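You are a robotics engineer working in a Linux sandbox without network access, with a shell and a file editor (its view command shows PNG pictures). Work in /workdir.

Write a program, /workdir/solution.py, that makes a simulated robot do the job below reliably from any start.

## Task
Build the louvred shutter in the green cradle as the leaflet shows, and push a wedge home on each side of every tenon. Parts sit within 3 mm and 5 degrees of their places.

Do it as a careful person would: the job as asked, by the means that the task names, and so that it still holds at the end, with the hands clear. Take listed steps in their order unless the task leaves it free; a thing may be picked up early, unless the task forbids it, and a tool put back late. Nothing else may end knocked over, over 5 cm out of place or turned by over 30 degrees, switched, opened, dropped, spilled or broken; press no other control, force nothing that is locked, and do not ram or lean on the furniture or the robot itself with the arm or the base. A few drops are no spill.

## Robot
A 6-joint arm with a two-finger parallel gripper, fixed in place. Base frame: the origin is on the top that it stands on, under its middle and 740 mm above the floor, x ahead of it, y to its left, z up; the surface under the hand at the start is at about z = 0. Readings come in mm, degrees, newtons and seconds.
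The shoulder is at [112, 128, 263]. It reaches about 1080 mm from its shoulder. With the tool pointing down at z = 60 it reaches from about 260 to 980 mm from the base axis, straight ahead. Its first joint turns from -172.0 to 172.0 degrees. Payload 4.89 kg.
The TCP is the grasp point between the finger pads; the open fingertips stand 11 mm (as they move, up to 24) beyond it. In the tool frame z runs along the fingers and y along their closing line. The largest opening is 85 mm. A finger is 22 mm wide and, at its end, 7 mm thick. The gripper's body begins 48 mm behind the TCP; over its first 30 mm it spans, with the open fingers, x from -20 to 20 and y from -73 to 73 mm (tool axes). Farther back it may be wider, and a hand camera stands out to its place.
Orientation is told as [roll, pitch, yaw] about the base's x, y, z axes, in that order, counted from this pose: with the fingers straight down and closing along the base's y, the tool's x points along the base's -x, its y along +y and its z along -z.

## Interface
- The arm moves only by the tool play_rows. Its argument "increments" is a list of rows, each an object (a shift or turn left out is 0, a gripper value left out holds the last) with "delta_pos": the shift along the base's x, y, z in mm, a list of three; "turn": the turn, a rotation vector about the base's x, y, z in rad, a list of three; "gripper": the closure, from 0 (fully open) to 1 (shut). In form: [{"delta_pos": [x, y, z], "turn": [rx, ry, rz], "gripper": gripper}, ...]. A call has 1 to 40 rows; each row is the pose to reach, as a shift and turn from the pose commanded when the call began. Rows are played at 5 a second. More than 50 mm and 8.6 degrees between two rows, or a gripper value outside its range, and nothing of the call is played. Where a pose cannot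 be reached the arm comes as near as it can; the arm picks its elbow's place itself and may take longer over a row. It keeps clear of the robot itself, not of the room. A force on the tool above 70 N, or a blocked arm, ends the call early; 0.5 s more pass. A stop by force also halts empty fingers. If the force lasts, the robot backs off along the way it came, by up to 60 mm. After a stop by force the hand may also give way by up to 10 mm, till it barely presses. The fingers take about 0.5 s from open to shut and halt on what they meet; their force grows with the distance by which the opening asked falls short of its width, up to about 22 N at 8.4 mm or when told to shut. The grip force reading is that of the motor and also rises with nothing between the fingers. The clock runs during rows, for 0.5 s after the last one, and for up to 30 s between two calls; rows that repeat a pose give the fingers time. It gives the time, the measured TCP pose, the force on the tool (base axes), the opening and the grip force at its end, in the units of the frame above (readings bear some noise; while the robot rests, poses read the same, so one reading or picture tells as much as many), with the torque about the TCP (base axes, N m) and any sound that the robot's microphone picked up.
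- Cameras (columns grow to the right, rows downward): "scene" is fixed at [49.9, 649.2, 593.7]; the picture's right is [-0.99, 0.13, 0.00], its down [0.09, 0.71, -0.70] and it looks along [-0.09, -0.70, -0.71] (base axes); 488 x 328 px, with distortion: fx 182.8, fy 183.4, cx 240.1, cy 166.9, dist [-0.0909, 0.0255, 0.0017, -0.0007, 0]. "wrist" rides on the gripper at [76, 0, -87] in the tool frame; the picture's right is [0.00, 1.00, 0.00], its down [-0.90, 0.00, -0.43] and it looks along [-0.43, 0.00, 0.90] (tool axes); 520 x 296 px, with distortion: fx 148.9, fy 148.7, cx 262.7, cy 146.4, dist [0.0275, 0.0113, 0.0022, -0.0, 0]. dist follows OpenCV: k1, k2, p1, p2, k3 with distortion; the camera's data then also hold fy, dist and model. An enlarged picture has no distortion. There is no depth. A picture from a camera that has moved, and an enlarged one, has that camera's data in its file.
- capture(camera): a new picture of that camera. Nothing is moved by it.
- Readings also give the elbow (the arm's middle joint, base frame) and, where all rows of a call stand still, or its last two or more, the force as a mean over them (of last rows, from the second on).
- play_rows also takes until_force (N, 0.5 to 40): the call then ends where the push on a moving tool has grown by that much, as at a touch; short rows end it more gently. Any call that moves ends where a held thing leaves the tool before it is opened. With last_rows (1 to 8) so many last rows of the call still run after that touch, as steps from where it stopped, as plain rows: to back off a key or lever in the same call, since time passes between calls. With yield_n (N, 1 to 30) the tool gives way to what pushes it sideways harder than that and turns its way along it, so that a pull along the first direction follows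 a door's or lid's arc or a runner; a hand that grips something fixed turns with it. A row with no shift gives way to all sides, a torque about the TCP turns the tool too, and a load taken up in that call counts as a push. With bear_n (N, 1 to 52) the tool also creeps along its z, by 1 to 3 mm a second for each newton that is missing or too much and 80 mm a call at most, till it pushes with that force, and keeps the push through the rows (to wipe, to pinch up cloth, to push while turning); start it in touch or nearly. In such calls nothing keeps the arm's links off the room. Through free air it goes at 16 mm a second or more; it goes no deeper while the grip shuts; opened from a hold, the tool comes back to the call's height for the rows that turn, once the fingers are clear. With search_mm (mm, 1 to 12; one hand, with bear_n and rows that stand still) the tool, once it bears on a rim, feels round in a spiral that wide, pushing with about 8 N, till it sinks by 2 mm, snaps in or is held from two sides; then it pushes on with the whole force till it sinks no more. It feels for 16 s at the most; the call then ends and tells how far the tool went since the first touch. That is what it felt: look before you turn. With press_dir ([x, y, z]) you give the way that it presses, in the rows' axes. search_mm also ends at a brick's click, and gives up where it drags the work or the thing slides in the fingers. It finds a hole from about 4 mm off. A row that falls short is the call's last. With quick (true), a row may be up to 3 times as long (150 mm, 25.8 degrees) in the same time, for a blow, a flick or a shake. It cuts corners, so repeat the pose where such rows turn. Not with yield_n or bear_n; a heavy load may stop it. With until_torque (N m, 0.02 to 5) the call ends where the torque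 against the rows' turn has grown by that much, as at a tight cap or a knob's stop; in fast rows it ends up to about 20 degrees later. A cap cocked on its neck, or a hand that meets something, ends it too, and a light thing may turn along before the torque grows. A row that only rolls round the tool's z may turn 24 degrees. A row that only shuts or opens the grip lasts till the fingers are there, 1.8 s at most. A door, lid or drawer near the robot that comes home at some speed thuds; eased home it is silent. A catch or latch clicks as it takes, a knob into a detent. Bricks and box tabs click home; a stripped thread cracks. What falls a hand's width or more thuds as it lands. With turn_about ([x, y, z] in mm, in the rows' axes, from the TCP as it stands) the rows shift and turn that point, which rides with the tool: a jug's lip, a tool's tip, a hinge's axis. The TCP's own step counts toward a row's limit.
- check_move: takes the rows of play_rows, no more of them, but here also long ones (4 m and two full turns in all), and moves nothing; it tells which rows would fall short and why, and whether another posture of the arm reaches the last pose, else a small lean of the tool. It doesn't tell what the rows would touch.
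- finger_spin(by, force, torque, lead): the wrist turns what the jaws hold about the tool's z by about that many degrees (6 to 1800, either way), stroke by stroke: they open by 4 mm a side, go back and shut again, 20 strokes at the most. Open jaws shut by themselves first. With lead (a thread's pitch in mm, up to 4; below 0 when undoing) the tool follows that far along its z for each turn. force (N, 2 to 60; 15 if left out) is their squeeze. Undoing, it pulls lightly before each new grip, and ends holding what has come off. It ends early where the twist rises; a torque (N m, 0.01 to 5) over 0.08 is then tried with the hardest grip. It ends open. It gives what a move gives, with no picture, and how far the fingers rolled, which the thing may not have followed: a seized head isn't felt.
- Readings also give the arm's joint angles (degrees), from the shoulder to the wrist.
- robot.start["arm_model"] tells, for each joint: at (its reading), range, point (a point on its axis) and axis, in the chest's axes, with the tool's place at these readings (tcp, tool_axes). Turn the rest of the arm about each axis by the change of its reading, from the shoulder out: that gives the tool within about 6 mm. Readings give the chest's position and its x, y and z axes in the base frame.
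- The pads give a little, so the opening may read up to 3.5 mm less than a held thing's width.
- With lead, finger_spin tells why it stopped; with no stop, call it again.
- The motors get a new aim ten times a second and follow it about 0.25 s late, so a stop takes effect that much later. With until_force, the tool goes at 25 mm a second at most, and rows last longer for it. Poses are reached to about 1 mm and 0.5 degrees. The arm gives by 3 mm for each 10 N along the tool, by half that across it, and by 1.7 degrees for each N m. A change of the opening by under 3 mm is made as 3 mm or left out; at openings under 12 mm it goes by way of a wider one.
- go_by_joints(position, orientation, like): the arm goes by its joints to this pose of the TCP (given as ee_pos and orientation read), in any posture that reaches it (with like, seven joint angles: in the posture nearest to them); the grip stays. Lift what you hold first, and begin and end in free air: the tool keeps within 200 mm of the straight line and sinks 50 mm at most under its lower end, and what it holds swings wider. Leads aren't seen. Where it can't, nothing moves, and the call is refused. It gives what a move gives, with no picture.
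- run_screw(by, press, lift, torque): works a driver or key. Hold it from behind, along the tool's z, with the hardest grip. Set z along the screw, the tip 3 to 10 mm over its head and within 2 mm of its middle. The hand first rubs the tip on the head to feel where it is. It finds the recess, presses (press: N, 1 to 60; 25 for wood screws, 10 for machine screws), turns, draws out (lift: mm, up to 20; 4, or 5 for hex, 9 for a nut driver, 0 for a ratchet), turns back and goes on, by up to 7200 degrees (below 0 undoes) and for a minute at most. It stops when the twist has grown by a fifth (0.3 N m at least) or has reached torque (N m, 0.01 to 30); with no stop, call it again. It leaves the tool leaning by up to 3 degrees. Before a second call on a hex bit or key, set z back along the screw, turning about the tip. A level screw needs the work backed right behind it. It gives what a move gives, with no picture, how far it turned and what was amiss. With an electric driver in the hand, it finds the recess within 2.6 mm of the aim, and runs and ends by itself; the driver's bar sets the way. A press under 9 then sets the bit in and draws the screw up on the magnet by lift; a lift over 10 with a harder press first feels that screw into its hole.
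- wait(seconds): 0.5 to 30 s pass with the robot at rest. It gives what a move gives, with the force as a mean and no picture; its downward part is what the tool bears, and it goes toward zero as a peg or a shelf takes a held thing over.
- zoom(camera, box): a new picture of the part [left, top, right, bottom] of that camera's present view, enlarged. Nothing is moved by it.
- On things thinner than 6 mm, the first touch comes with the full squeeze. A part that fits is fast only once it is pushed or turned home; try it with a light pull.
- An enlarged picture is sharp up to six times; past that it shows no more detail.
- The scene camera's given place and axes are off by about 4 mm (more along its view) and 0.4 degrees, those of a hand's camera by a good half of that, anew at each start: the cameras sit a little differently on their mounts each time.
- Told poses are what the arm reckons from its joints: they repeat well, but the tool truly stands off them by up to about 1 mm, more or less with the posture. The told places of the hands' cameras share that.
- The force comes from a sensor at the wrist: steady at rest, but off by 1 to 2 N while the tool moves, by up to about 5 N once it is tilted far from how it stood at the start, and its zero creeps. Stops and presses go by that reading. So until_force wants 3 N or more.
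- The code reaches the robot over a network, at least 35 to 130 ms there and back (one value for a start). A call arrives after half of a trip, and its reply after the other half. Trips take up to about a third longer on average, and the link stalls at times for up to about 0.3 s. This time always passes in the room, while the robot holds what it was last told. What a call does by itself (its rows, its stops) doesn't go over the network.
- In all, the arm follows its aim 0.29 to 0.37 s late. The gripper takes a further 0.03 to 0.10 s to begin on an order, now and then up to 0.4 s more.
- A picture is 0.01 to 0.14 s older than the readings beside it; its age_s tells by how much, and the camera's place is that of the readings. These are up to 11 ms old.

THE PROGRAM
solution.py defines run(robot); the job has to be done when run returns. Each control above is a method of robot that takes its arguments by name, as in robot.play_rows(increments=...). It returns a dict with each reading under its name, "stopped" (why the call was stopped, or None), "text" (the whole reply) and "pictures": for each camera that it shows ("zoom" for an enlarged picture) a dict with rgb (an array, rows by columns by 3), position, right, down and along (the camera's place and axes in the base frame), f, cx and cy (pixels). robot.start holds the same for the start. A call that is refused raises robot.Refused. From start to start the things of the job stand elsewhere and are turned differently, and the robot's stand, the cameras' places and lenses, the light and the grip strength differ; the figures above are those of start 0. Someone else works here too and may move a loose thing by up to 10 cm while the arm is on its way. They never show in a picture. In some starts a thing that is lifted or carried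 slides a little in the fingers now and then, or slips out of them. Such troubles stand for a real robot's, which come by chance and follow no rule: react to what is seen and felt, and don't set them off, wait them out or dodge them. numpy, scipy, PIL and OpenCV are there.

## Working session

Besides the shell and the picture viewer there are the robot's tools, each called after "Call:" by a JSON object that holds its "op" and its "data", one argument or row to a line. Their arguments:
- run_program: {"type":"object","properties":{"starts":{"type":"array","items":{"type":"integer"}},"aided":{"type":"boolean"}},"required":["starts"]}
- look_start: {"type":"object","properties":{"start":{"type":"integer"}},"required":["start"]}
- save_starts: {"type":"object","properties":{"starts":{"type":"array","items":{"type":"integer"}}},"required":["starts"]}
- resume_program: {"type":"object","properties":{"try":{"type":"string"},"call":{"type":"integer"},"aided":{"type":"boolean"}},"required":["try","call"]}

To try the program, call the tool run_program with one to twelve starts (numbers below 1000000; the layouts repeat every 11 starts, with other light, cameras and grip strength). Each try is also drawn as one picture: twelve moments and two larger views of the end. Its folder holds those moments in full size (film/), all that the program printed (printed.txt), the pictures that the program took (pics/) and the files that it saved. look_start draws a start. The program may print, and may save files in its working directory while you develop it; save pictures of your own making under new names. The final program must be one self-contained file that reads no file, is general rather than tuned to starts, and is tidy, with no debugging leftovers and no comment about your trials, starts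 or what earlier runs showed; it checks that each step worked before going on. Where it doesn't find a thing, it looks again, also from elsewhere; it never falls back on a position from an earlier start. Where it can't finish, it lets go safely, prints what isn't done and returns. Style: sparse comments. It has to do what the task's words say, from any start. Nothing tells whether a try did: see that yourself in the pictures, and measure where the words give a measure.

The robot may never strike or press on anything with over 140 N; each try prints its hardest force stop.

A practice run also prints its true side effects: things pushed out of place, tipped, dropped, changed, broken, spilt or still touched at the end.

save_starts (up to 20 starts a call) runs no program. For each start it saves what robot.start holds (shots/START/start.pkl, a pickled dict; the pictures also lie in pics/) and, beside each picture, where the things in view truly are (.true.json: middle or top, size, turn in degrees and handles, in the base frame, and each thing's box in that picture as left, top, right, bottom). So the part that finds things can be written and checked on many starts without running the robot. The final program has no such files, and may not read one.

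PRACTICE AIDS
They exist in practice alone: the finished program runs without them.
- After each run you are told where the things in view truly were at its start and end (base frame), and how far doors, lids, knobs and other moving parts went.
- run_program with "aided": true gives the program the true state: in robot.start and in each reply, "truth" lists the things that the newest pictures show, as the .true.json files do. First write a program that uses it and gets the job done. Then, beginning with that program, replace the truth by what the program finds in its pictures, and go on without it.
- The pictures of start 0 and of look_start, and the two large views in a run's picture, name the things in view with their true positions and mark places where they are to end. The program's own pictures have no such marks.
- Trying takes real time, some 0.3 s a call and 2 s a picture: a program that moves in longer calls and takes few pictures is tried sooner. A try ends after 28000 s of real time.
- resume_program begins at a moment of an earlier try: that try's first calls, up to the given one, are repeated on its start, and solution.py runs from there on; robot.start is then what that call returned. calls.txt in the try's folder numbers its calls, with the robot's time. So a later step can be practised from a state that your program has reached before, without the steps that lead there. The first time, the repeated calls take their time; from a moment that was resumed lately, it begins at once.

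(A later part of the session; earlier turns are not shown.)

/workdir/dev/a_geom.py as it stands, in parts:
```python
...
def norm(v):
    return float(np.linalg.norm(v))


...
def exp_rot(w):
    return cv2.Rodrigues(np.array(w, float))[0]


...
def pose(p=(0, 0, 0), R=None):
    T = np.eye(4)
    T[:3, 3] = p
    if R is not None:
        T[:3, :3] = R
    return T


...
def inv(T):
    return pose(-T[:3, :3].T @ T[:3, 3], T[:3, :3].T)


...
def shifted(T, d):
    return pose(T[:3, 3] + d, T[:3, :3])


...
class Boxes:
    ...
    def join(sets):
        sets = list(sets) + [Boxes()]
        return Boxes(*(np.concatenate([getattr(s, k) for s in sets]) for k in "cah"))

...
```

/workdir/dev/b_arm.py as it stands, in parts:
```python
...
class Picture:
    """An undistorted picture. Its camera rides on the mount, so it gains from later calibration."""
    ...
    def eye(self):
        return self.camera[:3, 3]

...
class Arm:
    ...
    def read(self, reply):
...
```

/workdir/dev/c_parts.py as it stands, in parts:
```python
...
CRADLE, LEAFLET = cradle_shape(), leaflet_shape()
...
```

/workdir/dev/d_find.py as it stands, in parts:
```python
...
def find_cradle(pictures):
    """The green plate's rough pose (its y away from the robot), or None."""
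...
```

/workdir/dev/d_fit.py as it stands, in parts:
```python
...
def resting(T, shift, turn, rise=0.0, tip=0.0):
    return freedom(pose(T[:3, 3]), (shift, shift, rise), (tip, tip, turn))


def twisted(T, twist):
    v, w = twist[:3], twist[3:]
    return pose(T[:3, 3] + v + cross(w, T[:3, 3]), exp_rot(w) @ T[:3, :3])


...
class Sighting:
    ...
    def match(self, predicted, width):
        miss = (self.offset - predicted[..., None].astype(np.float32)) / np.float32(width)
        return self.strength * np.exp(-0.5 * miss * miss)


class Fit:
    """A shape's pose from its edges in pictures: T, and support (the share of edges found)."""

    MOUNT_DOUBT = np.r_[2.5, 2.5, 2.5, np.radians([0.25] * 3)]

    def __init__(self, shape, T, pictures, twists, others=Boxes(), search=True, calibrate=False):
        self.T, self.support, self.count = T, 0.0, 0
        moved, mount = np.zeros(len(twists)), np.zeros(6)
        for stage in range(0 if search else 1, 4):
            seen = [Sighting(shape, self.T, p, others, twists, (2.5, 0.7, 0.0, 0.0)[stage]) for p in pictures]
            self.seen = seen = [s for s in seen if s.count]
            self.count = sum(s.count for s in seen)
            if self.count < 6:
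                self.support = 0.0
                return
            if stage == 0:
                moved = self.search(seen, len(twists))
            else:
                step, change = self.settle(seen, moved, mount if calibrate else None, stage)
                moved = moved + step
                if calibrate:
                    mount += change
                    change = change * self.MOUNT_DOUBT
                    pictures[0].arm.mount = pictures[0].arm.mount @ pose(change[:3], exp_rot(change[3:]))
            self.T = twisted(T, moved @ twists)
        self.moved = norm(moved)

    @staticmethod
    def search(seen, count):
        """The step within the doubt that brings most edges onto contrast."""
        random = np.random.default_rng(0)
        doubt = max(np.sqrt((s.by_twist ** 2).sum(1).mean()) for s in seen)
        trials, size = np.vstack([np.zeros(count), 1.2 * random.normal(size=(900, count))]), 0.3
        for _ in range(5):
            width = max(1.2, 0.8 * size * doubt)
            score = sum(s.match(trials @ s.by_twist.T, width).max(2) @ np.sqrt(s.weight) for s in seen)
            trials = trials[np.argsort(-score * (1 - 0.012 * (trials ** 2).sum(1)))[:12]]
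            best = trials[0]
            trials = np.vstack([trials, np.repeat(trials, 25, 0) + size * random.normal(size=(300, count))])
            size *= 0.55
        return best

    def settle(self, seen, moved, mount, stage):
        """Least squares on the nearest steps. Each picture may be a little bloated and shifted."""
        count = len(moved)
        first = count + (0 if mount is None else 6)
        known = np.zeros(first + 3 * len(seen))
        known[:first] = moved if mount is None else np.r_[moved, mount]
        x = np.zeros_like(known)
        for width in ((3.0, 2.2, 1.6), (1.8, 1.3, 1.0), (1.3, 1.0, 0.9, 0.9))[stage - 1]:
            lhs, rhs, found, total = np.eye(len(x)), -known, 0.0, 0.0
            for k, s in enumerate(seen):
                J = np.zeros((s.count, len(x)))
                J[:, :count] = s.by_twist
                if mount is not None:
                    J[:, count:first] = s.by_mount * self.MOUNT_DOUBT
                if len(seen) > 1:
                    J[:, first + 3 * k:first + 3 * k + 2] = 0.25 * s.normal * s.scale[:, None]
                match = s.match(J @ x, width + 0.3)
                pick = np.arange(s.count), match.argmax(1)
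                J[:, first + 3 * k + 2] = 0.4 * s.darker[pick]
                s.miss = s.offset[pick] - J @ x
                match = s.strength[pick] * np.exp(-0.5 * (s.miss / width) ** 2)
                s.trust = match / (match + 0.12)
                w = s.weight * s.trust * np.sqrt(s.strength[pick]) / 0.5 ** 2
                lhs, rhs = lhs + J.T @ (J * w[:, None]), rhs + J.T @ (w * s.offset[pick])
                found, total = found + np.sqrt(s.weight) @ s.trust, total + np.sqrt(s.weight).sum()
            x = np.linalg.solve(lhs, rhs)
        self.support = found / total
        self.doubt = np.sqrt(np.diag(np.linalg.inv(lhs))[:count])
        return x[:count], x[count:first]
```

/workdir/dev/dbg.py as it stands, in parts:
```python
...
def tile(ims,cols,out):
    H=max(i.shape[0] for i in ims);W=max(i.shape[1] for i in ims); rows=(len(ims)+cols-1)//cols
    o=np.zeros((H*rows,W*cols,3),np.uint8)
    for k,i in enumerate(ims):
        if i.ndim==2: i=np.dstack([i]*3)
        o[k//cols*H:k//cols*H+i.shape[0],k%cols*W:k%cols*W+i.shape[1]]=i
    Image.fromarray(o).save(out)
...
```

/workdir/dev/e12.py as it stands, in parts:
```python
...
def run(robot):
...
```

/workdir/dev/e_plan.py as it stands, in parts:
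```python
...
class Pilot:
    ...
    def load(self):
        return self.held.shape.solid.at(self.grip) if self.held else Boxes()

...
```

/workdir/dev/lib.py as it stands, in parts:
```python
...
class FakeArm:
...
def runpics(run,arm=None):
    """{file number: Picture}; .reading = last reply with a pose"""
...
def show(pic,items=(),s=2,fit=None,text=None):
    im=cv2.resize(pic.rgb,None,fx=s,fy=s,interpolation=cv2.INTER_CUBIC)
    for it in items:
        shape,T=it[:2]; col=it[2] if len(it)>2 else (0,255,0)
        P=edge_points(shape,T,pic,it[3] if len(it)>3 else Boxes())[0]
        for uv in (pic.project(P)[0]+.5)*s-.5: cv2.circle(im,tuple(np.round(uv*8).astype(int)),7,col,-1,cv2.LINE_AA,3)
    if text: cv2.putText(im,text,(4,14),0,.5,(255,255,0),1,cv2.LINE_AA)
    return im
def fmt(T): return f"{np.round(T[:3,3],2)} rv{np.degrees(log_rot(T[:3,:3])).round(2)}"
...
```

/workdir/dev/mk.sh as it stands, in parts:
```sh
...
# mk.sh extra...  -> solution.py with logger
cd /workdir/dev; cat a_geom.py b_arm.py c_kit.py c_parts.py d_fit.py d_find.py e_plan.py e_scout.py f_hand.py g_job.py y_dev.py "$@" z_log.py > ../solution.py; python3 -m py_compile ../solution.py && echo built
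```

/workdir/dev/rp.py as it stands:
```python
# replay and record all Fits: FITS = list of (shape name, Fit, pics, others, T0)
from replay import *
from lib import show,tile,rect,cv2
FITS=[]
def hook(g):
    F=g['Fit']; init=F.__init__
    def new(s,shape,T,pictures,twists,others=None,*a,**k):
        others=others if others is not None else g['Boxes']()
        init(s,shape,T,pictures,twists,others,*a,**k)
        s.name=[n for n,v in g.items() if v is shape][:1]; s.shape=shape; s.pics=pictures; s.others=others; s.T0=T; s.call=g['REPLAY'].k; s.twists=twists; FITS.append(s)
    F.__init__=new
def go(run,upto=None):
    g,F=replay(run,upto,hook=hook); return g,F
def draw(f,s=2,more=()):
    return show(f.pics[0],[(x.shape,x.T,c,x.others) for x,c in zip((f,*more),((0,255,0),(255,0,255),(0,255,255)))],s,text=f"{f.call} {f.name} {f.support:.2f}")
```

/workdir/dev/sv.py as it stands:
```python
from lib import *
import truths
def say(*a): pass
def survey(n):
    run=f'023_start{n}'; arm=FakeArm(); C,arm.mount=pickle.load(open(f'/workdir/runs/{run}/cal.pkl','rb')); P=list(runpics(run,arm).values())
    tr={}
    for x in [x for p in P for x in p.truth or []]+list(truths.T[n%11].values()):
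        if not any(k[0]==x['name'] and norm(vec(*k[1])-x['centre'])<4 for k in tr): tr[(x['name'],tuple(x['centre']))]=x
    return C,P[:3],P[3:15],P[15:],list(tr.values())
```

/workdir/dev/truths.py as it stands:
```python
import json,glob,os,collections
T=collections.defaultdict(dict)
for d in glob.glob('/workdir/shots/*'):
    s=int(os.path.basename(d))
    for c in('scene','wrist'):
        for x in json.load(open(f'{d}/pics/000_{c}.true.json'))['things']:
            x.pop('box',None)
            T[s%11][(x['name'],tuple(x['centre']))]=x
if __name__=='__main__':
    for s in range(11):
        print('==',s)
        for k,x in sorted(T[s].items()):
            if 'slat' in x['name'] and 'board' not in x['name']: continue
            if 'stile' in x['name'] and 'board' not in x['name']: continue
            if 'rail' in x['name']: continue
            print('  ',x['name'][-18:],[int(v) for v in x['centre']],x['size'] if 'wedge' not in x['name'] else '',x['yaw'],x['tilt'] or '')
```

Call:
{"op": "run_program", "data": {
  "starts": [23,24,28,30,32,29],
  "aided": true
}}

```text
start 23: the program ran to its end; ended at 126 s after 78 calls; force stops 0; side effects: none; picture: runs/024_start23/film.png
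truly, at the start (base frame, mm): lower stile middle [843.0, 360.0, 23.0], turned -50.0 degrees; upper stile middle [900.0, 407.0, 23.0], turned -50.0 degrees; tenoned rail middle [702.0, 384.0, 76.0], turned -140.0 degrees; tenoned rail middle [773.0, 300.0, 76.0], turned -140.0 degrees; tenoned rail middle [984.0, 208.0, 18.0], turned -90.0 degrees; oak slat middle [336.0, 25.0, 64.0], turned -135.0 degrees; oak slat middle [288.0, -23.0, 64.0], turned -135.0 degrees; oak slat middle [392.0, -32.0, 64.0], turned -135.0 degrees; oak slat middle [344.0, -80.0, 64.0], turned -135.0 degrees; oak slat middle [449.0, -88.0, 64.0], turned -135.0 degrees; oak slat middle [401.0, -136.0, 64.0], turned -135.0 degrees; oak slat middle [506.0, -145.0, 64.0], turned -135.0 degrees; oak slat middle [457.0, -193.0, 64.0], turned -135.0 degrees; small walnut wedge middle [241.0, -182.0, 3.0], turned -126.0 degrees; small walnut wedge middle [188.0, 134.0, 17.0], turned 91.0 degrees; small walnut wedge middle [334.0, -240.0, 25.0], turned -145.0 degrees
truly, at the end (base frame, mm): lower stile middle [843.0, 360.0, 23.0], turned -50.0 degrees; upper stile middle [900.0, 407.0, 23.0], turned -50.0 degrees; tenoned rail middle [702.0, 384.0, 76.0], turned -140.0 degrees; tenoned rail middle [773.0, 300.0, 76.0], turned -140.0 degrees; tenoned rail middle [984.0, 208.0, 18.0], turned -90.0 degrees; oak slat middle [336.0, 25.0, 64.0], turned -135.0 degrees; oak slat middle [288.0, -23.0, 64.0], turned -135.0 degrees; oak slat middle [344.0, -80.0, 64.0], turned -135.0 degrees; oak slat middle [449.0, -88.0, 64.0], turned -135.0 degrees; oak slat middle [401.0, -136.0, 64.0], turned -135.0 degrees; oak slat middle [506.0, -145.0, 64.0], turned -135.0 degrees; oak slat middle [457.0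, -193.0, 64.0], turned -135.0 degrees; small walnut wedge middle [241.0, -182.0, 3.0], turned -126.0 degrees; small walnut wedge middle [334.0, -240.0, 25.0], turned -145.0 degrees; small walnut wedge middle [407.0, -319.0, 17.0], turned -78.0 degrees; small walnut wedge middle [463.0, -244.0, 25.0], turned 4.0 degrees

start 24: the program ran to its end; ended at 115 s after 68 calls; force stops 0; side effects: none; picture: runs/024_start24/film.png
truly, at the start (base frame, mm): lower stile middle [63.0, 428.0, 23.0], turned 47.0 degrees; upper stile middle [25.0, 571.0, 22.0], turned 24.0 degrees; tenoned rail middle [56.0, 285.0, 76.0], turned -43.0 degrees; tenoned rail middle [130.0, 366.0, 76.0], turned -43.0 degrees; tenoned rail middle [205.0, 446.0, 76.0], turned -43.0 degrees; oak slat middle [400.0, -88.0, 64.0], turned -45.0 degrees; oak slat middle [448.0, -136.0, 64.0], turned -45.0 degrees; oak slat middle [456.0, -32.0, 64.0], turned -45.0 degrees; oak slat middle [504.0, -80.0, 64.0], turned -45.0 degrees; oak slat middle [513.0, 25.0, 64.0], turned -45.0 degrees; oak slat middle [561.0, -23.0, 64.0], turned -45.0 degrees; oak slat middle [569.0, 81.0, 64.0], turned -45.0 degrees; oak slat middle [617.0, 33.0, 64.0], turned -45.0 degrees; small walnut wedge middle [511.0, -250.0, 25.0], turned -99.0 degrees; small walnut wedge middle [261.0, -208.0, 17.0], turned 86.0 degrees; small walnut wedge middle [572.0, -175.0, 25.0], turned -63.0 degrees
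truly, at the end (base frame, mm): lower stile middle [63.0, 428.0, 23.0], turned 47.0 degrees; upper stile middle [25.0, 571.0, 22.0], turned 24.0 degrees; tenoned rail middle [56.0, 285.0, 76.0], turned -43.0 degrees; tenoned rail middle [130.0, 366.0, 76.0], turned -43.0 degrees; tenoned rail middle [205.0, 446.0, 76.0], turned -43.0 degrees; oak slat middle [400.0, -88.0, 64.0], turned -45.0 degrees; oak slat middle [448.0, -136.0, 64.0], turned -45.0 degrees; oak slat middle [456.0, -32.0, 64.0], turned -45.0 degrees; oak slat middle [504.0, -80.0, 64.0], turned -45.0 degrees; oak slat middle [513.0, 25.0, 64.0], turned -45.0 degrees; oak slat middle [561.0, -23.0, 64.0], turned -45.0 degrees; oak slat middle [569.0, 81.0, 64.0], turned -45.0 degrees; oak slat middle [617.0, 33.0, 64.0], turned -45.0 degrees; small walnut wedge middle [511.0, -250.0, 25.0], turned -99.0 degrees; small walnut wedge middle [261.0, -208.0, 17.0], turned 86.0 degrees; small walnut wedge middle [572.0, -175.0, 25.0], turned -63.0 degrees

start 28: the program ran to its end; ended at 134 s after 95 calls; force stops 0; side effects: none; picture: runs/024_start28/film.png
truly, at the start (base frame, mm): lower stile middle [827.0, 387.0, 23.0], turned -41.0 degrees; upper stile middle [876.0, 442.0, 23.0], turned -41.0 degrees; tenoned rail middle [684.0, 390.0, 76.0], turned -131.0 degrees; tenoned rail middle [766.0, 318.0, 76.0], turned -131.0 degrees; tenoned rail middle [848.0, 245.0, 76.0], turned -131.0 degrees; oak slat middle [322.0, 17.0, 64.0], turned -134.0 degrees; oak slat middle [275.0, -33.0, 64.0], turned -134.0 degrees; oak slat middle [380.0, -39.0, 64.0], turned -134.0 degrees; oak slat middle [333.0, -88.0, 64.0], turned -134.0 degrees; oak slat middle [438.0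, -94.0, 64.0], turned -134.0 degrees; oak slat middle [391.0, -143.0, 64.0], turned -134.0 degrees; oak slat middle [496.0, -149.0, 64.0], turned -134.0 degrees; oak slat middle [449.0, -198.0, 64.0], turned -134.0 degrees; small walnut wedge middle [247.0, 118.0, 17.0], turned 12.0 degrees; small walnut wedge middle [263.0, -87.0, 11.0], turned -42.0 degrees; small walnut wedge middle [436.0, -268.0, 25.0], turned -50.0 degrees
truly, at the end (base frame, mm): lower stile middle [827.0, 387.0, 23.0], turned -41.0 degrees; upper stile middle [876.0, 442.0, 23.0], turned -41.0 degrees; tenoned rail middle [684.0, 390.0, 76.0], turned -131.0 degrees; tenoned rail middle [766.0, 318.0, 76.0], turned -131.0 degrees; tenoned rail middle [848.0, 245.0, 76.0], turned -131.0 degrees; oak slat middle [275.0, -33.0, 64.0], turned -134.0 degrees; oak slat middle [333.0, -88.0, 64.0], turned -134.0 degrees; oak slat middle [391.0, -143.0, 64.0], turned -134.0 degrees; oak slat middle [496.0, -149.0, 64.0], turned -134.0 degrees; oak slat middle [449.0, -198.0, 64.0], turned -134.0 degrees; small walnut wedge middle [263.0, -87.0, 11.0], turned -42.0 degrees; small walnut wedge middle [293.0, -152.0, 25.0], turned -44.0 degrees; small walnut wedge middle [436.0, -268.0, 25.0], turned -50.0 degrees; small walnut wedge middle [421.0, -222.0, 25.0], turned -67.0 degrees; small walnut wedge middle [337.0, -246.0, 25.0], turned -12.0 degrees; slat parts board middle [360.0, -117.0, 11.0], turned -134.0 degrees

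start 30: the program ran to its end; ended at 183 s after 138 calls; force stops 0; side effects: none; picture: runs/024_start30/film.png
truly, at the start (base frame, mm): lower stile middle [39.0, 346.0, 23.0], turned 44.0 degrees; upper stile middle [31.0, 480.0, 23.0], turned 46.0 degrees; tenoned rail middle [24.0, 203.0, 76.0], turned -46.0 degrees; tenoned rail middle [103.0, 279.0, 76.0], turned -46.0 degrees; tenoned rail middle [253.0, 462.0, 17.0], turned 95.0 degrees; oak slat middle [400.0, -159.0, 64.0], turned -45.0 degrees; oak slat middle [448.0, -207.0, 64.0], turned -45.0 degrees; oak slat middle [456.0, -103.0, 64.0], turned -45.0 degrees; oak slat middle [504.0, -151.0, 64.0], turned -45.0 degrees; oak slat middle [513.0, -46.0, 64.0], turned -45.0 degrees; oak slat middle [561.0, -94.0, 64.0], turned -45.0 degrees; oak slat middle [569.0, 11.0, 64.0], turned -45.0 degrees; oak slat middle [617.0, -37.0, 64.0], turned -45.0 degrees; small walnut wedge middle [455.0, -291.0, 17.0], turned 23.0 degrees; small walnut wedge middle [669.0, -130.0, 25.0], turned 149.0 degrees; small walnut wedge middle [654.0, -173.0, 25.0], turned 46.0 degrees
truly, at the end (base frame, mm): lower stile middle [39.0, 346.0, 23.0], turned 44.0 degrees; upper stile middle [31.0, 480.0, 23.0], turned 46.0 degrees; tenoned rail middle [24.0, 203.0, 76.0], turned -46.0 degrees; tenoned rail middle [103.0, 279.0, 76.0], turned -46.0 degrees; tenoned rail middle [253.0, 462.0, 17.0], turned 95.0 degrees; oak slat middle [400.0, -159.0, 64.0], turned -45.0 degrees; oak slat middle [448.0, -207.0, 64.0], turned -45.0 degrees; oak slat middle [456.0, -103.0, 64.0], turned -45.0 degrees; oak slat middle [504.0, -151.0, 64.0], turned -45.0 degrees; oak slat middle [513.0, -46.0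, 64.0], turned -45.0 degrees; oak slat middle [561.0, -94.0, 64.0], turned -45.0 degrees; oak slat middle [569.0, 11.0, 64.0], turned -45.0 degrees; oak slat middle [617.0, -37.0, 64.0], turned -45.0 degrees; small walnut wedge middle [225.0, -274.0, 17.0], turned -7.0 degrees; slat parts board middle [534.0, -124.0, 11.0], turned -45.0 degrees

start 32: the program ran to its end; ended at 127 s after 90 calls; force stops 0; side effects: none; picture: runs/024_start32/film.png
truly, at the start (base frame, mm): lower stile middle [823.0, 377.0, 23.0], turned -42.0 degrees; upper stile middle [872.0, 432.0, 23.0], turned -42.0 degrees; tenoned rail middle [679.0, 382.0, 76.0], turned -132.0 degrees; tenoned rail middle [761.0, 308.0, 76.0], turned -132.0 degrees; tenoned rail middle [843.0, 235.0, 76.0], turned -132.0 degrees; oak slat middle [336.0, 25.0, 64.0], turned -135.0 degrees; oak slat middle [288.0, -23.0, 64.0], turned -135.0 degrees; oak slat middle [392.0, -32.0, 64.0], turned -135.0 degrees; oak slat middle [344.0, -80.0, 64.0], turned -135.0 degrees; oak slat middle [449.0, -88.0, 64.0], turned -135.0 degrees; oak slat middle [401.0, -136.0, 64.0], turned -135.0 degrees; oak slat middle [506.0, -145.0, 64.0], turned -135.0 degrees; oak slat middle [457.0, -193.0, 64.0], turned -135.0 degrees; small walnut wedge middle [291.0, -93.0, 25.0], turned -66.0 degrees; small walnut wedge middle [301.0, 119.0, 17.0], turned 25.0 degrees; small walnut wedge middle [282.0, -211.0, 17.0], turned 164.0 degrees
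truly, at the end (base frame, mm): lower stile middle [823.0, 377.0, 23.0], turned -42.0 degrees; upper stile middle [872.0, 432.0, 23.0], turned -42.0 degrees; tenoned rail middle [679.0, 382.0, 76.0], turned -132.0 degrees; tenoned rail middle [761.0, 308.0, 76.0], turned -132.0 degrees; tenoned rail middle [843.0, 235.0, 76.0], turned -132.0 degrees; oak slat middle [336.0, 25.0, 64.0], turned -135.0 degrees; oak slat middle [288.0, -23.0, 64.0], turned -135.0 degrees; oak slat middle [392.0, -32.0, 64.0], turned -135.0 degrees; oak slat middle [344.0, -80.0, 64.0], turned -135.0 degrees; oak slat middle [449.0, -88.0, 64.0], turned -135.0 degrees; oak slat middle [401.0, -136.0, 64.0], turned -135.0 degrees; oak slat middle [506.0, -145.0, 64.0], turned -135.0 degrees; oak slat middle [457.0, -193.0, 64.0], turned -135.0 degrees; small walnut wedge middle [291.0, -93.0, 25.0], turned -66.0 degrees; small walnut wedge middle [301.0, 119.0, 17.0], turned 25.0 degrees; small walnut wedge middle [282.0, -211.0, 17.0], turned 164.0 degrees

start 29: the program ran to its end; ended at 140 s after 79 calls; force stops 0; side effects: none; picture: runs/024_start29/film.png
truly, at the start (base frame, mm): lower stile middle [832.0, 387.0, 23.0], turned -53.0 degrees; upper stile middle [891.0, 431.0, 23.0], turned -53.0 degrees; tenoned rail middle [692.0, 419.0, 76.0], turned -143.0 degrees; tenoned rail middle [759.0, 331.0, 76.0], turned -143.0 degrees; tenoned rail middle [959.0, 205.0, 17.0], turned -122.0 degrees; oak slat middle [336.0, 25.0, 64.0], turned -135.0 degrees; oak slat middle [288.0, -23.0, 64.0], turned -135.0 degrees; oak slat middle [392.0, -32.0, 64.0], turned -135.0 degrees; oak slat middle [344.0, -80.0, 64.0], turned -135.0 degrees; oak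 slat middle [449.0, -88.0, 64.0], turned -135.0 degrees; oak slat middle [401.0, -136.0, 64.0], turned -135.0 degrees; oak slat middle [506.0, -145.0, 64.0], turned -135.0 degrees; oak slat middle [457.0, -193.0, 64.0], turned -135.0 degrees; small walnut wedge middle [164.0, -72.0, 17.0], turned -92.0 degrees; small walnut wedge middle [248.0, 104.0, 17.0], turned -38.0 degrees; small walnut wedge middle [357.0, -237.0, 25.0], turned -122.0 degrees
truly, at the end (base frame, mm): lower stile middle [832.0, 387.0, 23.0], turned -53.0 degrees; upper stile middle [891.0, 431.0, 23.0], turned -53.0 degrees; tenoned rail middle [759.0, 331.0, 76.0], turned -143.0 degrees; tenoned rail middle [959.0, 205.0, 17.0], turned -122.0 degrees; oak slat middle [336.0, 25.0, 64.0], turned -135.0 degrees; oak slat middle [288.0, -23.0, 64.0], turned -135.0 degrees; oak slat middle [392.0, -32.0, 64.0], turned -135.0 degrees; oak slat middle [344.0, -80.0, 64.0], turned -135.0 degrees; oak slat middle [449.0, -88.0, 64.0], turned -135.0 degrees; oak slat middle [401.0, -136.0, 64.0], turned -135.0 degrees; oak slat middle [506.0, -145.0, 64.0], turned -135.0 degrees; oak slat middle [457.0, -193.0, 64.0], turned -135.0 degrees; small walnut wedge middle [164.0, -72.0, 17.0], turned -92.0 degrees; small walnut wedge middle [248.0, 104.0, 17.0], turned -38.0 degrees; small walnut wedge middle [357.0, -237.0, 25.0], turned -122.0 degrees; small walnut wedge middle [487.0, -219.0, 25.0], turned 63.0 degrees
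```

```bash
cd /workdir/runs; for d in 024_*; do echo == $d; grep -v -e racked -e '^board' -e '  stile' -e 'hunt [lu]' $d/notes.txt | sed -e "s/'//g" -e 's/0\././g' -e 's/  */ /g' | awk '/^hunt/{printf "%s ",$3; next} /^inspect/{sub(/\] \[.*tilt.*/,"]"); printf "%s",$0; next} {print}' | cut -c1-260; done
```

```text
== 024_start23
cradle [605.6 11.3 . ][ -. -. -135.] .6383930735964153 [1.7 1.5 1.4][ .6 -.5 -.1]
.55 .85 .85 .82 .82 .7 .63 t 37.2 43
inspect upper stile .66 [.86+.63] true [90.0, 407.0, 23.0] d[ .7 1.4 -6.1] yaw -5.0 -50 tilt 0 0
inspect lower stile .66 [.86+.62] true [843.0, 36.0, 23.0] d[ 2.1 -. -6.1] yaw -5.0 -50 tilt 0 1
inspect rail .54 [.78+.34, .61+.30, .53+.23, .41+.23] true [984.0, 208.0, 18.0] d[ 1. -3.8 -4.5] yaw -9.0 20 tilt 90 89
inspect wedge .79 [.58+.74, .38+.31] true [334.0, -24.0, 25.0] d[-3.3 -.4 -1.9] yaw -145.0 -145 tilt 0 1
inspect wedge .8 [.64+.75, .40+.37] true [334.0, -24.0, 25.0] d[ 6.6 -51.9 -5. ] yaw -145.0 -130 tilt 0 1
inspect wedge .77 [.43+.71, .36+.55] true [334.0, -24.0, 25.0] d[126.5 -6.9 -2.9] yaw -145.0 28 tilt 0 1
inspect wedge .74 [.66+.60, .31+.30] true [188.0, 134.0, 17.0] d[ 2.3 1.2 -5.8] yaw 91.0 -90 tilt 0 2
inspect wedge .7 [.56+.59, .39+.45] true [334.0, -24.0, 25.0] d[ 72.2 -74.8 -11.3] yaw -145.0 -78 tilt 0 1
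inspect wedge .59 [.47+.36, .54+.40, .51+.26, .75+.47] true [241.0, -182.0, 3.0] d[2.5 1.6 .2] yaw -126.0 -126 tilt 86 86
t 125.9 79
== 024_start24
cradle [311. 184.1 . ][ . . -45.1] .7886026683664978 [-.7 1.5 -.3][ .1 -.1 -. ]
.89 .89 .88 .85 .83 .53 t 36.6 37
inspect upper stile .72 [.86+.72] true [25.0, 571.0, 22.0] d[ .5 -.2 .3] yaw 24.0 24 tilt 5 5
inspect lower stile .73 [.84+.73] true [63.0, 428.0, 23.0] d[-. .5 .1] yaw 47.0 -133 tilt 0 1
inspect wedge .8 [.77+.80, .44+.35] true [572.0, -175.0, 25.0] d[-.5 .3 -.2] yaw -63.0 117 tilt 0 0
inspect wedge .8 [.79+.80, .39+.42] true [572.0, -175.0, 25.0] d[95.2 86. -.6] yaw -63.0 11 tilt 0 0
inspect wedge .8 [.75+.80, .43+.38] true [511.0, -25.0, 25.0] d[ .3 .4 -.3] yaw -99.0 82 tilt 0 1
inspect wedge .79 [.72+.77, .43+.33] true [572.0, -175.0, 25.0] d[163. 137.5 -7.7] yaw -63.0 -85 tilt 0 2
inspect wedge .8 [.75+.80, .41+.41] true [261.0, -208.0, 17.0] d[ . -.1 -.5] yaw 86.0 87 tilt 0 0
inspect wedge .65 [.47+-1.38, .42+.31] true [572.0, -175.0, 25.0] d[ 66.6 277.2 -.1] yaw -63.0 -115 tilt 0 14
t 114.6 69
== 024_start28
cradle [609. 113. .][ -. -. -134.9] .7652065933668049 [1. 2.3 .3][-.2 -.2 -. ]
.87 .84 .77 .77 .73 .77 t 37.4 42
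inspect lower stile .59 [.85+.60] true [827.0, 387.0, 23.0] d[ .8 -.7 -.3] yaw -41.0 -41 tilt 0 0
inspect upper stile .66 [.84+.60] true [876.0, 442.0, 23.0] d[ 1. -.4 .1] yaw -41.0 -41 tilt 0 0
inspect wedge .8 [.69+.78, .39+.18] true [436.0, -268.0, 25.0] d[-98.9 2.6 -.6] yaw -5.0 -12 tilt 0 0
inspect wedge .79 [.69+.77, .39+.39] true [436.0, -268.0, 25.0] d[-14.8 45.8 .8] yaw -5.0 -67 tilt 0 0
inspect wedge .8 [.80+.80, .42+.47] true [436.0, -268.0, 25.0] d[ .3 -.1 -.8] yaw -5.0 130 tilt 0 0
inspect wedge .8 [.79+.80, .37+.18] true [247.0, 118.0, 17.0] d[ .6 -.5 -.5] yaw 12.0 13 tilt 0 1
inspect wedge .54 [.35+.16, .22+.24] true [263.0, -87.0, 11.0] d[ 4.9 -7.1 4.3] yaw -42.0 49 tilt 86 8
inspect wedge .61 [.30+.48, .36+.33]LOST the wedge is not recognised [257.13 -82.53 16.92]
.73 inspect wedge .75 [.75+.68, .44+.36] true [293.0, -152.0, 25.0] d[-.5 .5 -1.1] yaw -44.0 137 tilt 0 2
t 133.8 96
== 024_start29
cradle [604.9 11.5 . ][ -. -. -135.1] .5948339288948874 [1. 4.7 3.4][ .9 . -. ]
.54 .87 .84 .82 .72 .66 .6 t 39.5 43
inspect upper stile .68 [.86+.67] true [891.0, 431.0, 23.0] d[ .4 .4 -5.7] yaw -53.0 -53 tilt 0 1
inspect lower stile .63 [.85+.60] true [832.0, 387.0, 23.0] d[ .4 -.3 -6. ] yaw -53.0 -53 tilt 0 1
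inspect rail .57 [.52+.45, .70+.39, .30+.21, .45+.34] true [959.0, 205.0, 17.0] d[ 2.9 2.2 -4.7] yaw -122.0 -33 tilt 90 90
inspect wedge .7 [.71+.37, .49+.55] true [164.0, -72.0, 17.0] d[ .4 2.3 -8.9] yaw -92.0 89 tilt 0 1
inspect wedge .78 [.54+.67, .37+.28] true [357.0, -237.0, 25.0] d[ 1.3 -1.8 -2. ] yaw -122.0 56 tilt 0 0
inspect wedge .76 [.44+.61, .34+.30] true [357.0, -237.0, 25.0] d[71.6 6. -4. ] yaw -122.0 -84 tilt 0 1
inspect wedge .74 [.46+.70, .36+.40] true [357.0, -237.0, 25.0] d[-11.9 -4.2 -9.4] yaw -122.0 -87 tilt 0 2
inspect wedge .76 [.39+.38, .40+.42] true [248.0, 104.0, 17.0] d[ 2.5 1.4 -.6] yaw -38.0 -126 tilt 0 1
inspect wedge .79 [.60+.72, .35+.54] true [357.0, -237.0, 25.0] d[133.7 17.9 -4.1] yaw -122.0 -116 tilt 0 1
t 139.8 80
== 024_start30
cradle [312.4 11.6 . ][ . . -44.4] .6612084145776224 [-4.9 -2. 1.2][-.1 .7 -.4]
.55 .83 .85 .83 .8 .66 .38 t 33.9 39
inspect lower stile .67 [.86+.70] true [39.0, 346.0, 23.0] d[ .3 -2.4 -6.7] yaw 44.0 -135 tilt 0 0
inspect upper stile .64 [.86+.67] true [31.0, 48.0, 23.0] d[-1.2 .9 -6.3] yaw 46.0 46 tilt 0 0
inspect rail .52 [.51+.25, .69+.37, .38+.30, .51+.27] true [253.0, 462.0, 17.0] d[-1. -1.2 -3.2] yaw 95.0 6 tilt 90 90
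inspect wedge .78 [.55+.63, .36+.36] true [455.0, -291.0, 17.0] d[-2.1 1.1 -3.3] yaw 23.0 24 tilt 0 1
inspect wedge .8 [.58+.64, .40+.39] true [669.0, -13.0, 25.0] d[-1.3 -1.5 -3.8] yaw 149.0 -30 tilt 0 0
inspect wedge .8 [.63+.70, .44+.44] true [654.0, -173.0, 25.0] d[-2.5 .4 -4.2] yaw 46.0 47 tilt 0 1
inspect wedge .7 [.32+.61, .32+.51]LOST the wedge is not recognised [ 231.36 -276.23 18.4 ]
inspect wedge .57 [.47+.50, .40+.23, .56+.21, .45+.28] true [669.0, -13.0, 25.0] d[ 67.1 4.7 -24.1] yaw 149.0 110 tilt 0 86
LOST the wedge is not where it was seen [-18.85 398.55 25.57]
.57 .14 .21 .82 inspect wedge .66 [.36+.56, .30+.24] true [669.0, -13.0, 25.0] d[-91.6 216. -7.3] yaw 149.0 68 tilt 0 8
inspect wedge .75 [.57+.55, .30+.30] true [225.0, -274.0, 17.0] d[-1.4 -.1 -3.7] yaw -7.0 175 tilt 0 1
t 183.4 139
== 024_start32
cradle [608.6 114.5 . ][ -. -. -135.] .7472786197554778 [ 1.9 -.4 -3.9][ . -.3 -.1]
.87 .85 .82 .79 .57 .16 t 42.8 42
inspect upper stile .69 [.84+.64] true [872.0, 432.0, 23.0] d[.2 1.1 . ] yaw -42.0 -42 tilt 0 0
inspect lower stile .63 [.85+.63] true [823.0, 377.0, 23.0] d[-.3 .9 -.1] yaw -42.0 -42 tilt 0 0
inspect wedge .79 [.32+.59, .67+.67] true [291.0, -93.0, 25.0] d[-.9 .1 -4. ] yaw -66.0 -65 tilt 0 1
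inspect wedge .8 [.69+.80, .38+.41] true [282.0, -211.0, 17.0] d[ .9 -.3 -.5] yaw 164.0 -15 tilt 0 0
inspect wedge .79 [.64+.78, .36+.41] true [282.0, -211.0, 17.0] d[ 77.5 -52.5 8. ] yaw 164.0 80 tilt 0 1
inspect wedge .76 [.57+.70, .32+.50] true [282.0, -211.0, 17.0] d[79.2 45.1 8.2] yaw 164.0 120 tilt 0 1
inspect wedge .8 [.71+.77, .42+.44] true [301.0, 119.0, 17.0] d[.9 .3 .5] yaw 25.0 -156 tilt 0 0
.46 inspect wedge .6 [.42+.53, .36+.20] true [291.0, -93.0, 25.0] d[279.8 -61.6 -8.3] yaw -66.0 -133 tilt 0 5
t 127.1 91
```

```bash
cd /workdir/dev; cat > t33.py <<'E'
from rp import *
from lib import fmt,np
ims=[]
for n in (23,29,30,24):
    FITS.clear(); g,F=go(f'024_start{n}',9); f=FITS[0]; a=f.pics[0].arm
    print(n,'bias',fmt(a.bias),'T0',fmt(f.T0),[ (round(p.f),p.eye[2].round()) for p in f.pics], a.lens['f'],a.lens['dist'])
    if n in(23,29): ims+=[show(p,[(f.shape,f.T)],1) for p in f.pics]
tile(ims,3,'/workdir/pics/m.png')
E
python3 t33.py
```

```text
stopped: End end at 10 asking zoom
23 bias [ 0.47  0.41 -0.47] rv[-0.04  0.05  0.05] T0 [605. 115.   0.] rv[  -0.   -0. -135.] [(326, np.float64(291.0)), (189, np.float64(291.0)), (324, np.float64(291.0))] 148.9 [ 0.03  0.01  0.   -0.    0.  ]
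stopped: End end at 10 asking zoom
29 bias [ 0.33  0.46 -0.51] rv[-0.04  0.08  0.01] T0 [600. 110.   0.] rv[  -0.   -0. -135.] [(326, np.float64(290.0)), (190, np.float64(290.0)), (324, np.float64(290.0))] 148.9 [ 0.03  0.01  0.   -0.    0.  ]
stopped: End end at 10 asking zoom
30 bias [ 0.04 -0.16 -0.58] rv[-0.04  0.14 -0.01] T0 [320. 115.   0.] rv[  0.   0. -45.] [(326, np.float64(290.0)), (190, np.float64(291.0)), (236, np.float64(284.0))] 148.9 [ 0.03  0.01  0.   -0.    0.  ]
stopped: End end at 10 asking zoom
24 bias [ 0.23  0.54 -0.46] rv[ 0.03 -0.08 -0.03] T0 [310. 175.   0.] rv[  0.   0. -45.] [(326, np.float64(292.0)), (190, np.float64(293.0)), (215, np.float64(292.0))] 148.9 [ 0.03  0.01  0.   -0.    0.  ]
```

View /workdir/pics/m.png

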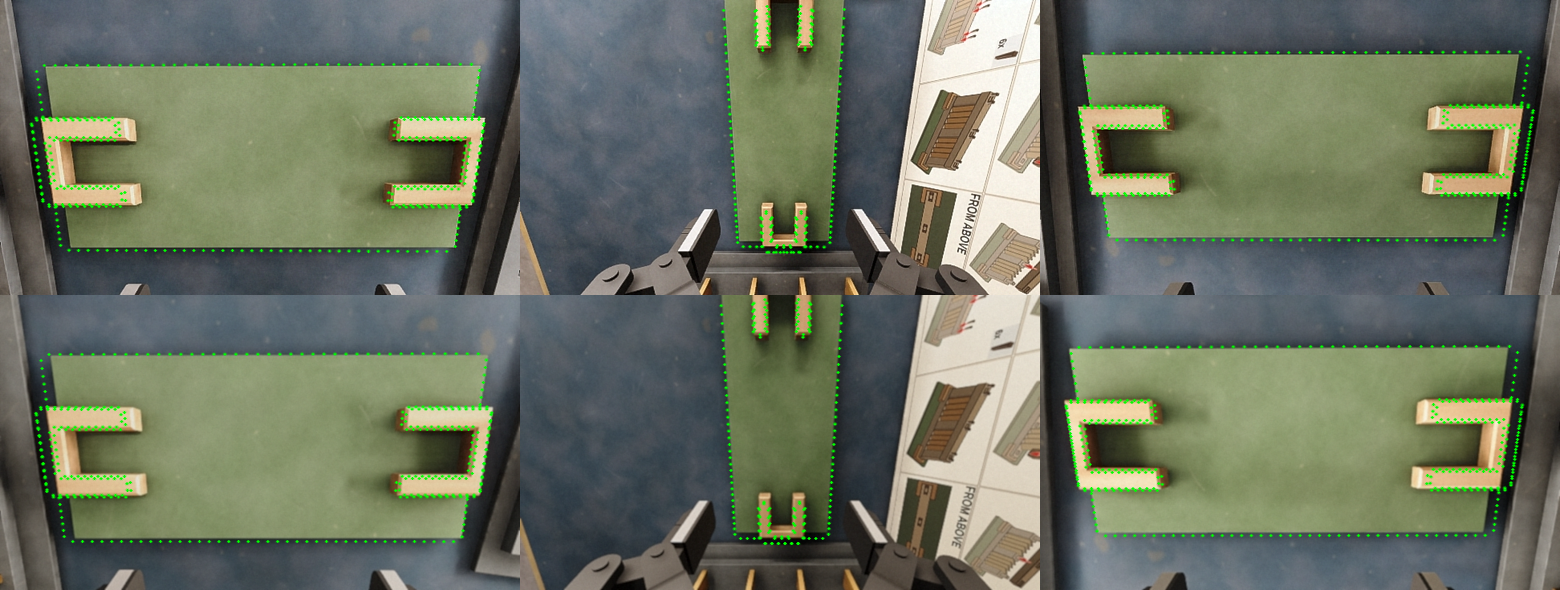

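```bash
cd /workdir/dev; python3 - <<'E'
s=open('d_fit.py').read()
s=s.replace("MOUNT_DOUBT = np.r_[2.5, 2.5, 2.5, np.radians([0.25] * 3)]","MOUNT_DOUBT = np.r_[2.5, 2.5, 4.0, np.radians([0.25] * 3)]")
old=s[s.index("            if stage == 0:"):s.index("            self.T = twisted(T, moved @ twists)")]
new='''            slopes = [np.c_[s.by_twist, s.by_mount * self.MOUNT_DOUBT] if calibrate else s.by_twist for s in seen]
            step = self.settle(seen, slopes, moved, stage) if stage else self.search(seen, slopes)
            moved = moved + step
            if calibrate:
                change = step[-6:] * self.MOUNT_DOUBT
                pictures[0].arm.mount = pictures[0].arm.mount @ pose(change[:3], exp_rot(change[3:]))
'''
s=s.replace(old,new).replace("twisted(T, moved @ twists)","twisted(T, moved[:len(twists)] @ twists)")
s=s.replace("        moved, mount = np.zeros(len(twists)), np.zeros(6)\n","        moved = np.zeros(len(twists) + 6 * calibrate)\n")
s=s.replace("        self.moved = norm(moved)\n","")
s=s.replace("def search(seen, count):","def search(seen, slopes):")
s=s.replace("        random = np.random.default_rng(0)\n        doubt = max(np.sqrt((s.by_twist ** 2).sum(1).mean()) for s in seen)","        random, count = np.random.default_rng(0), slopes[0].shape[1]\n        doubt = max(np.sqrt((J ** 2).sum(1).mean()) for J in slopes)")
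s=s.replace("score = sum(s.match(trials @ s.by_twist.T, width).max(2) @ np.sqrt(s.weight) for s in seen)","score = sum(s.match(trials @ J.T, width).max(2) @ np.sqrt(s.weight) for s, J in zip(seen, slopes))")
old=s[s.index("    def settle("):s.index("                if len(seen) > 1:")]
new='''    def settle(self, seen, slopes, moved, stage):
        """Least squares on the nearest steps. Each picture may be a little bloated and shifted."""
        first = len(moved)
        known = np.r_[moved, np.zeros(3 * len(seen))]
        x = np.zeros_like(known)
        for width in ((3.0, 2.2, 1.6), (1.8, 1.3, 1.0), (1.3, 1.0, 0.9, 0.9))[stage - 1]:
            lhs, rhs, found, total = np.eye(len(x)), -known, 0.0, 0.0
            for k, (s, slope) in enumerate(zip(seen, slopes)):
                J = np.c_[slope, np.zeros((s.count, 3 * len(seen)))]
'''
s=s.replace(old,new)
s=s.replace("        self.doubt = np.sqrt(np.diag(np.linalg.inv(lhs))[:count])\n        return x[:count], x[count:first]","        self.doubt = np.sqrt(np.diag(np.linalg.inv(lhs))[:first])\n        return x[:first]")
open('d_fit.py','w').write(s)
E
cat > t34.py <<'E'
from sv import *
from multiprocessing import Pool
def one(run):
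    arm=FakeArm(); P=list(runpics(run,arm).values())[:3]; n=int(run.split('start')[1]); st=pickle.load(open(f'/workdir/runs/{run}/log.pkl','rb'))[0][2]
    C0=find_cradle([Picture(st['pictures']['scene'])]); out=[]
    for z in (0,-5,5):
        arm.mount=pose((0,0,z)); C=C0
        for k in range(2):
            f=Fit(CRADLE,C,P,resting(C,5,1.5),calibrate=True); C=f.T
            if z==0 or k: out.append(f'{f.support:.2f}/{arm.mount[2,3]:.1f}')
        if z==0: m=fmt(arm.mount)
    return f"{n} {' '.join(out)} {m}"
cv2.setNumThreads(1)
for l in Pool(2).map(one,[os.path.basename(d) for d in sorted(glob.glob('/workdir/runs/02[34]_*'))]): print(l)
E
OMP_NUM_THREADS=1 python3 t34.py
```

```text
11 0.79/-0.6 0.79/-0.6 0.79/-0.6 0.79/-0.6 [ 0.14  0.77 -0.6 ] rv[-0.07  0.01 -0.04]
12 0.76/-3.2 0.76/-3.3 0.76/-3.3 0.76/-3.3 [-0.72  0.82 -3.26] rv[-0.08 -0.35  0.35]
13 0.79/4.2 0.79/4.2 0.79/4.2 0.79/4.2 [-2.11  1.48  4.18] rv[-0.06 -0.12 -0.3 ]
14 0.78/-2.8 0.78/-2.8 0.78/-2.8 0.78/-2.8 [-0.04  3.56 -2.76] rv[0.18 0.11 0.47]
15 0.74/5.3 0.74/5.3 0.73/5.3 0.74/5.3 [ 1.39 -2.96  5.27] rv[-0.04  0.01  0.41]
16 0.80/-1.8 0.80/-1.8 0.80/-1.8 0.80/-1.8 [ 0.85  0.5  -1.83] rv[-0.18 -0.12 -0.45]
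17 0.78/-0.8 0.78/-0.8 0.78/-0.8 0.78/-0.8 [ 0.38 -0.63 -0.81] rv[-0.01 -0.26  0.32]
18 0.61/3.4 0.61/3.4 0.79/2.2 0.79/2.2 [ 1.54 -1.62  3.42] rv[-0.    0.1  -0.04]
19 0.79/0.9 0.79/0.9 0.79/0.9 0.79/0.9 [0.7  1.35 0.94] rv[ 0.08 -0.04 -0.03]
20 0.76/0.5 0.76/0.5 0.76/0.5 0.76/0.5 [-0.21  0.7   0.52] rv[0.05 0.04 0.19]
21 0.80/1.9 0.80/1.9 0.80/1.9 0.80/1.9 [-1.11  3.48  1.92] rv[-0.05  0.03  0.57]
23 0.80/-5.7 0.80/-5.7 0.80/-5.7 0.80/-5.7 [-1.38 -0.36 -5.73] rv[-0.22  0.02 -0.  ]
24 0.62/0.5 0.62/0.6 0.79/-0.3 0.79/-0.3 [0.01 1.47 0.6 ] rv[ 0.21 -0.22  0.02]
28 0.77/0.3 0.77/0.3 0.77/0.3 0.77/0.3 [1.15 2.29 0.28] rv[-0.21 -0.22 -0.04]
29 0.77/-4.1 0.77/-4.0 0.77/-4.0 0.77/-4.0 [ 0.64  3.44 -4.03] rv[0.14 0.08 0.01]
30 0.66/1.2 0.81/-5.3 0.81/-5.3 0.81/-5.3 [-2.04  0.05 -5.29] rv[-0.13  0.07 -0.2 ]
32 0.75/-3.9 0.75/-3.9 0.75/-3.9 0.75/-3.9 [ 2.06 -0.44 -3.92] rv[ 0.05 -0.35 -0.09]
```

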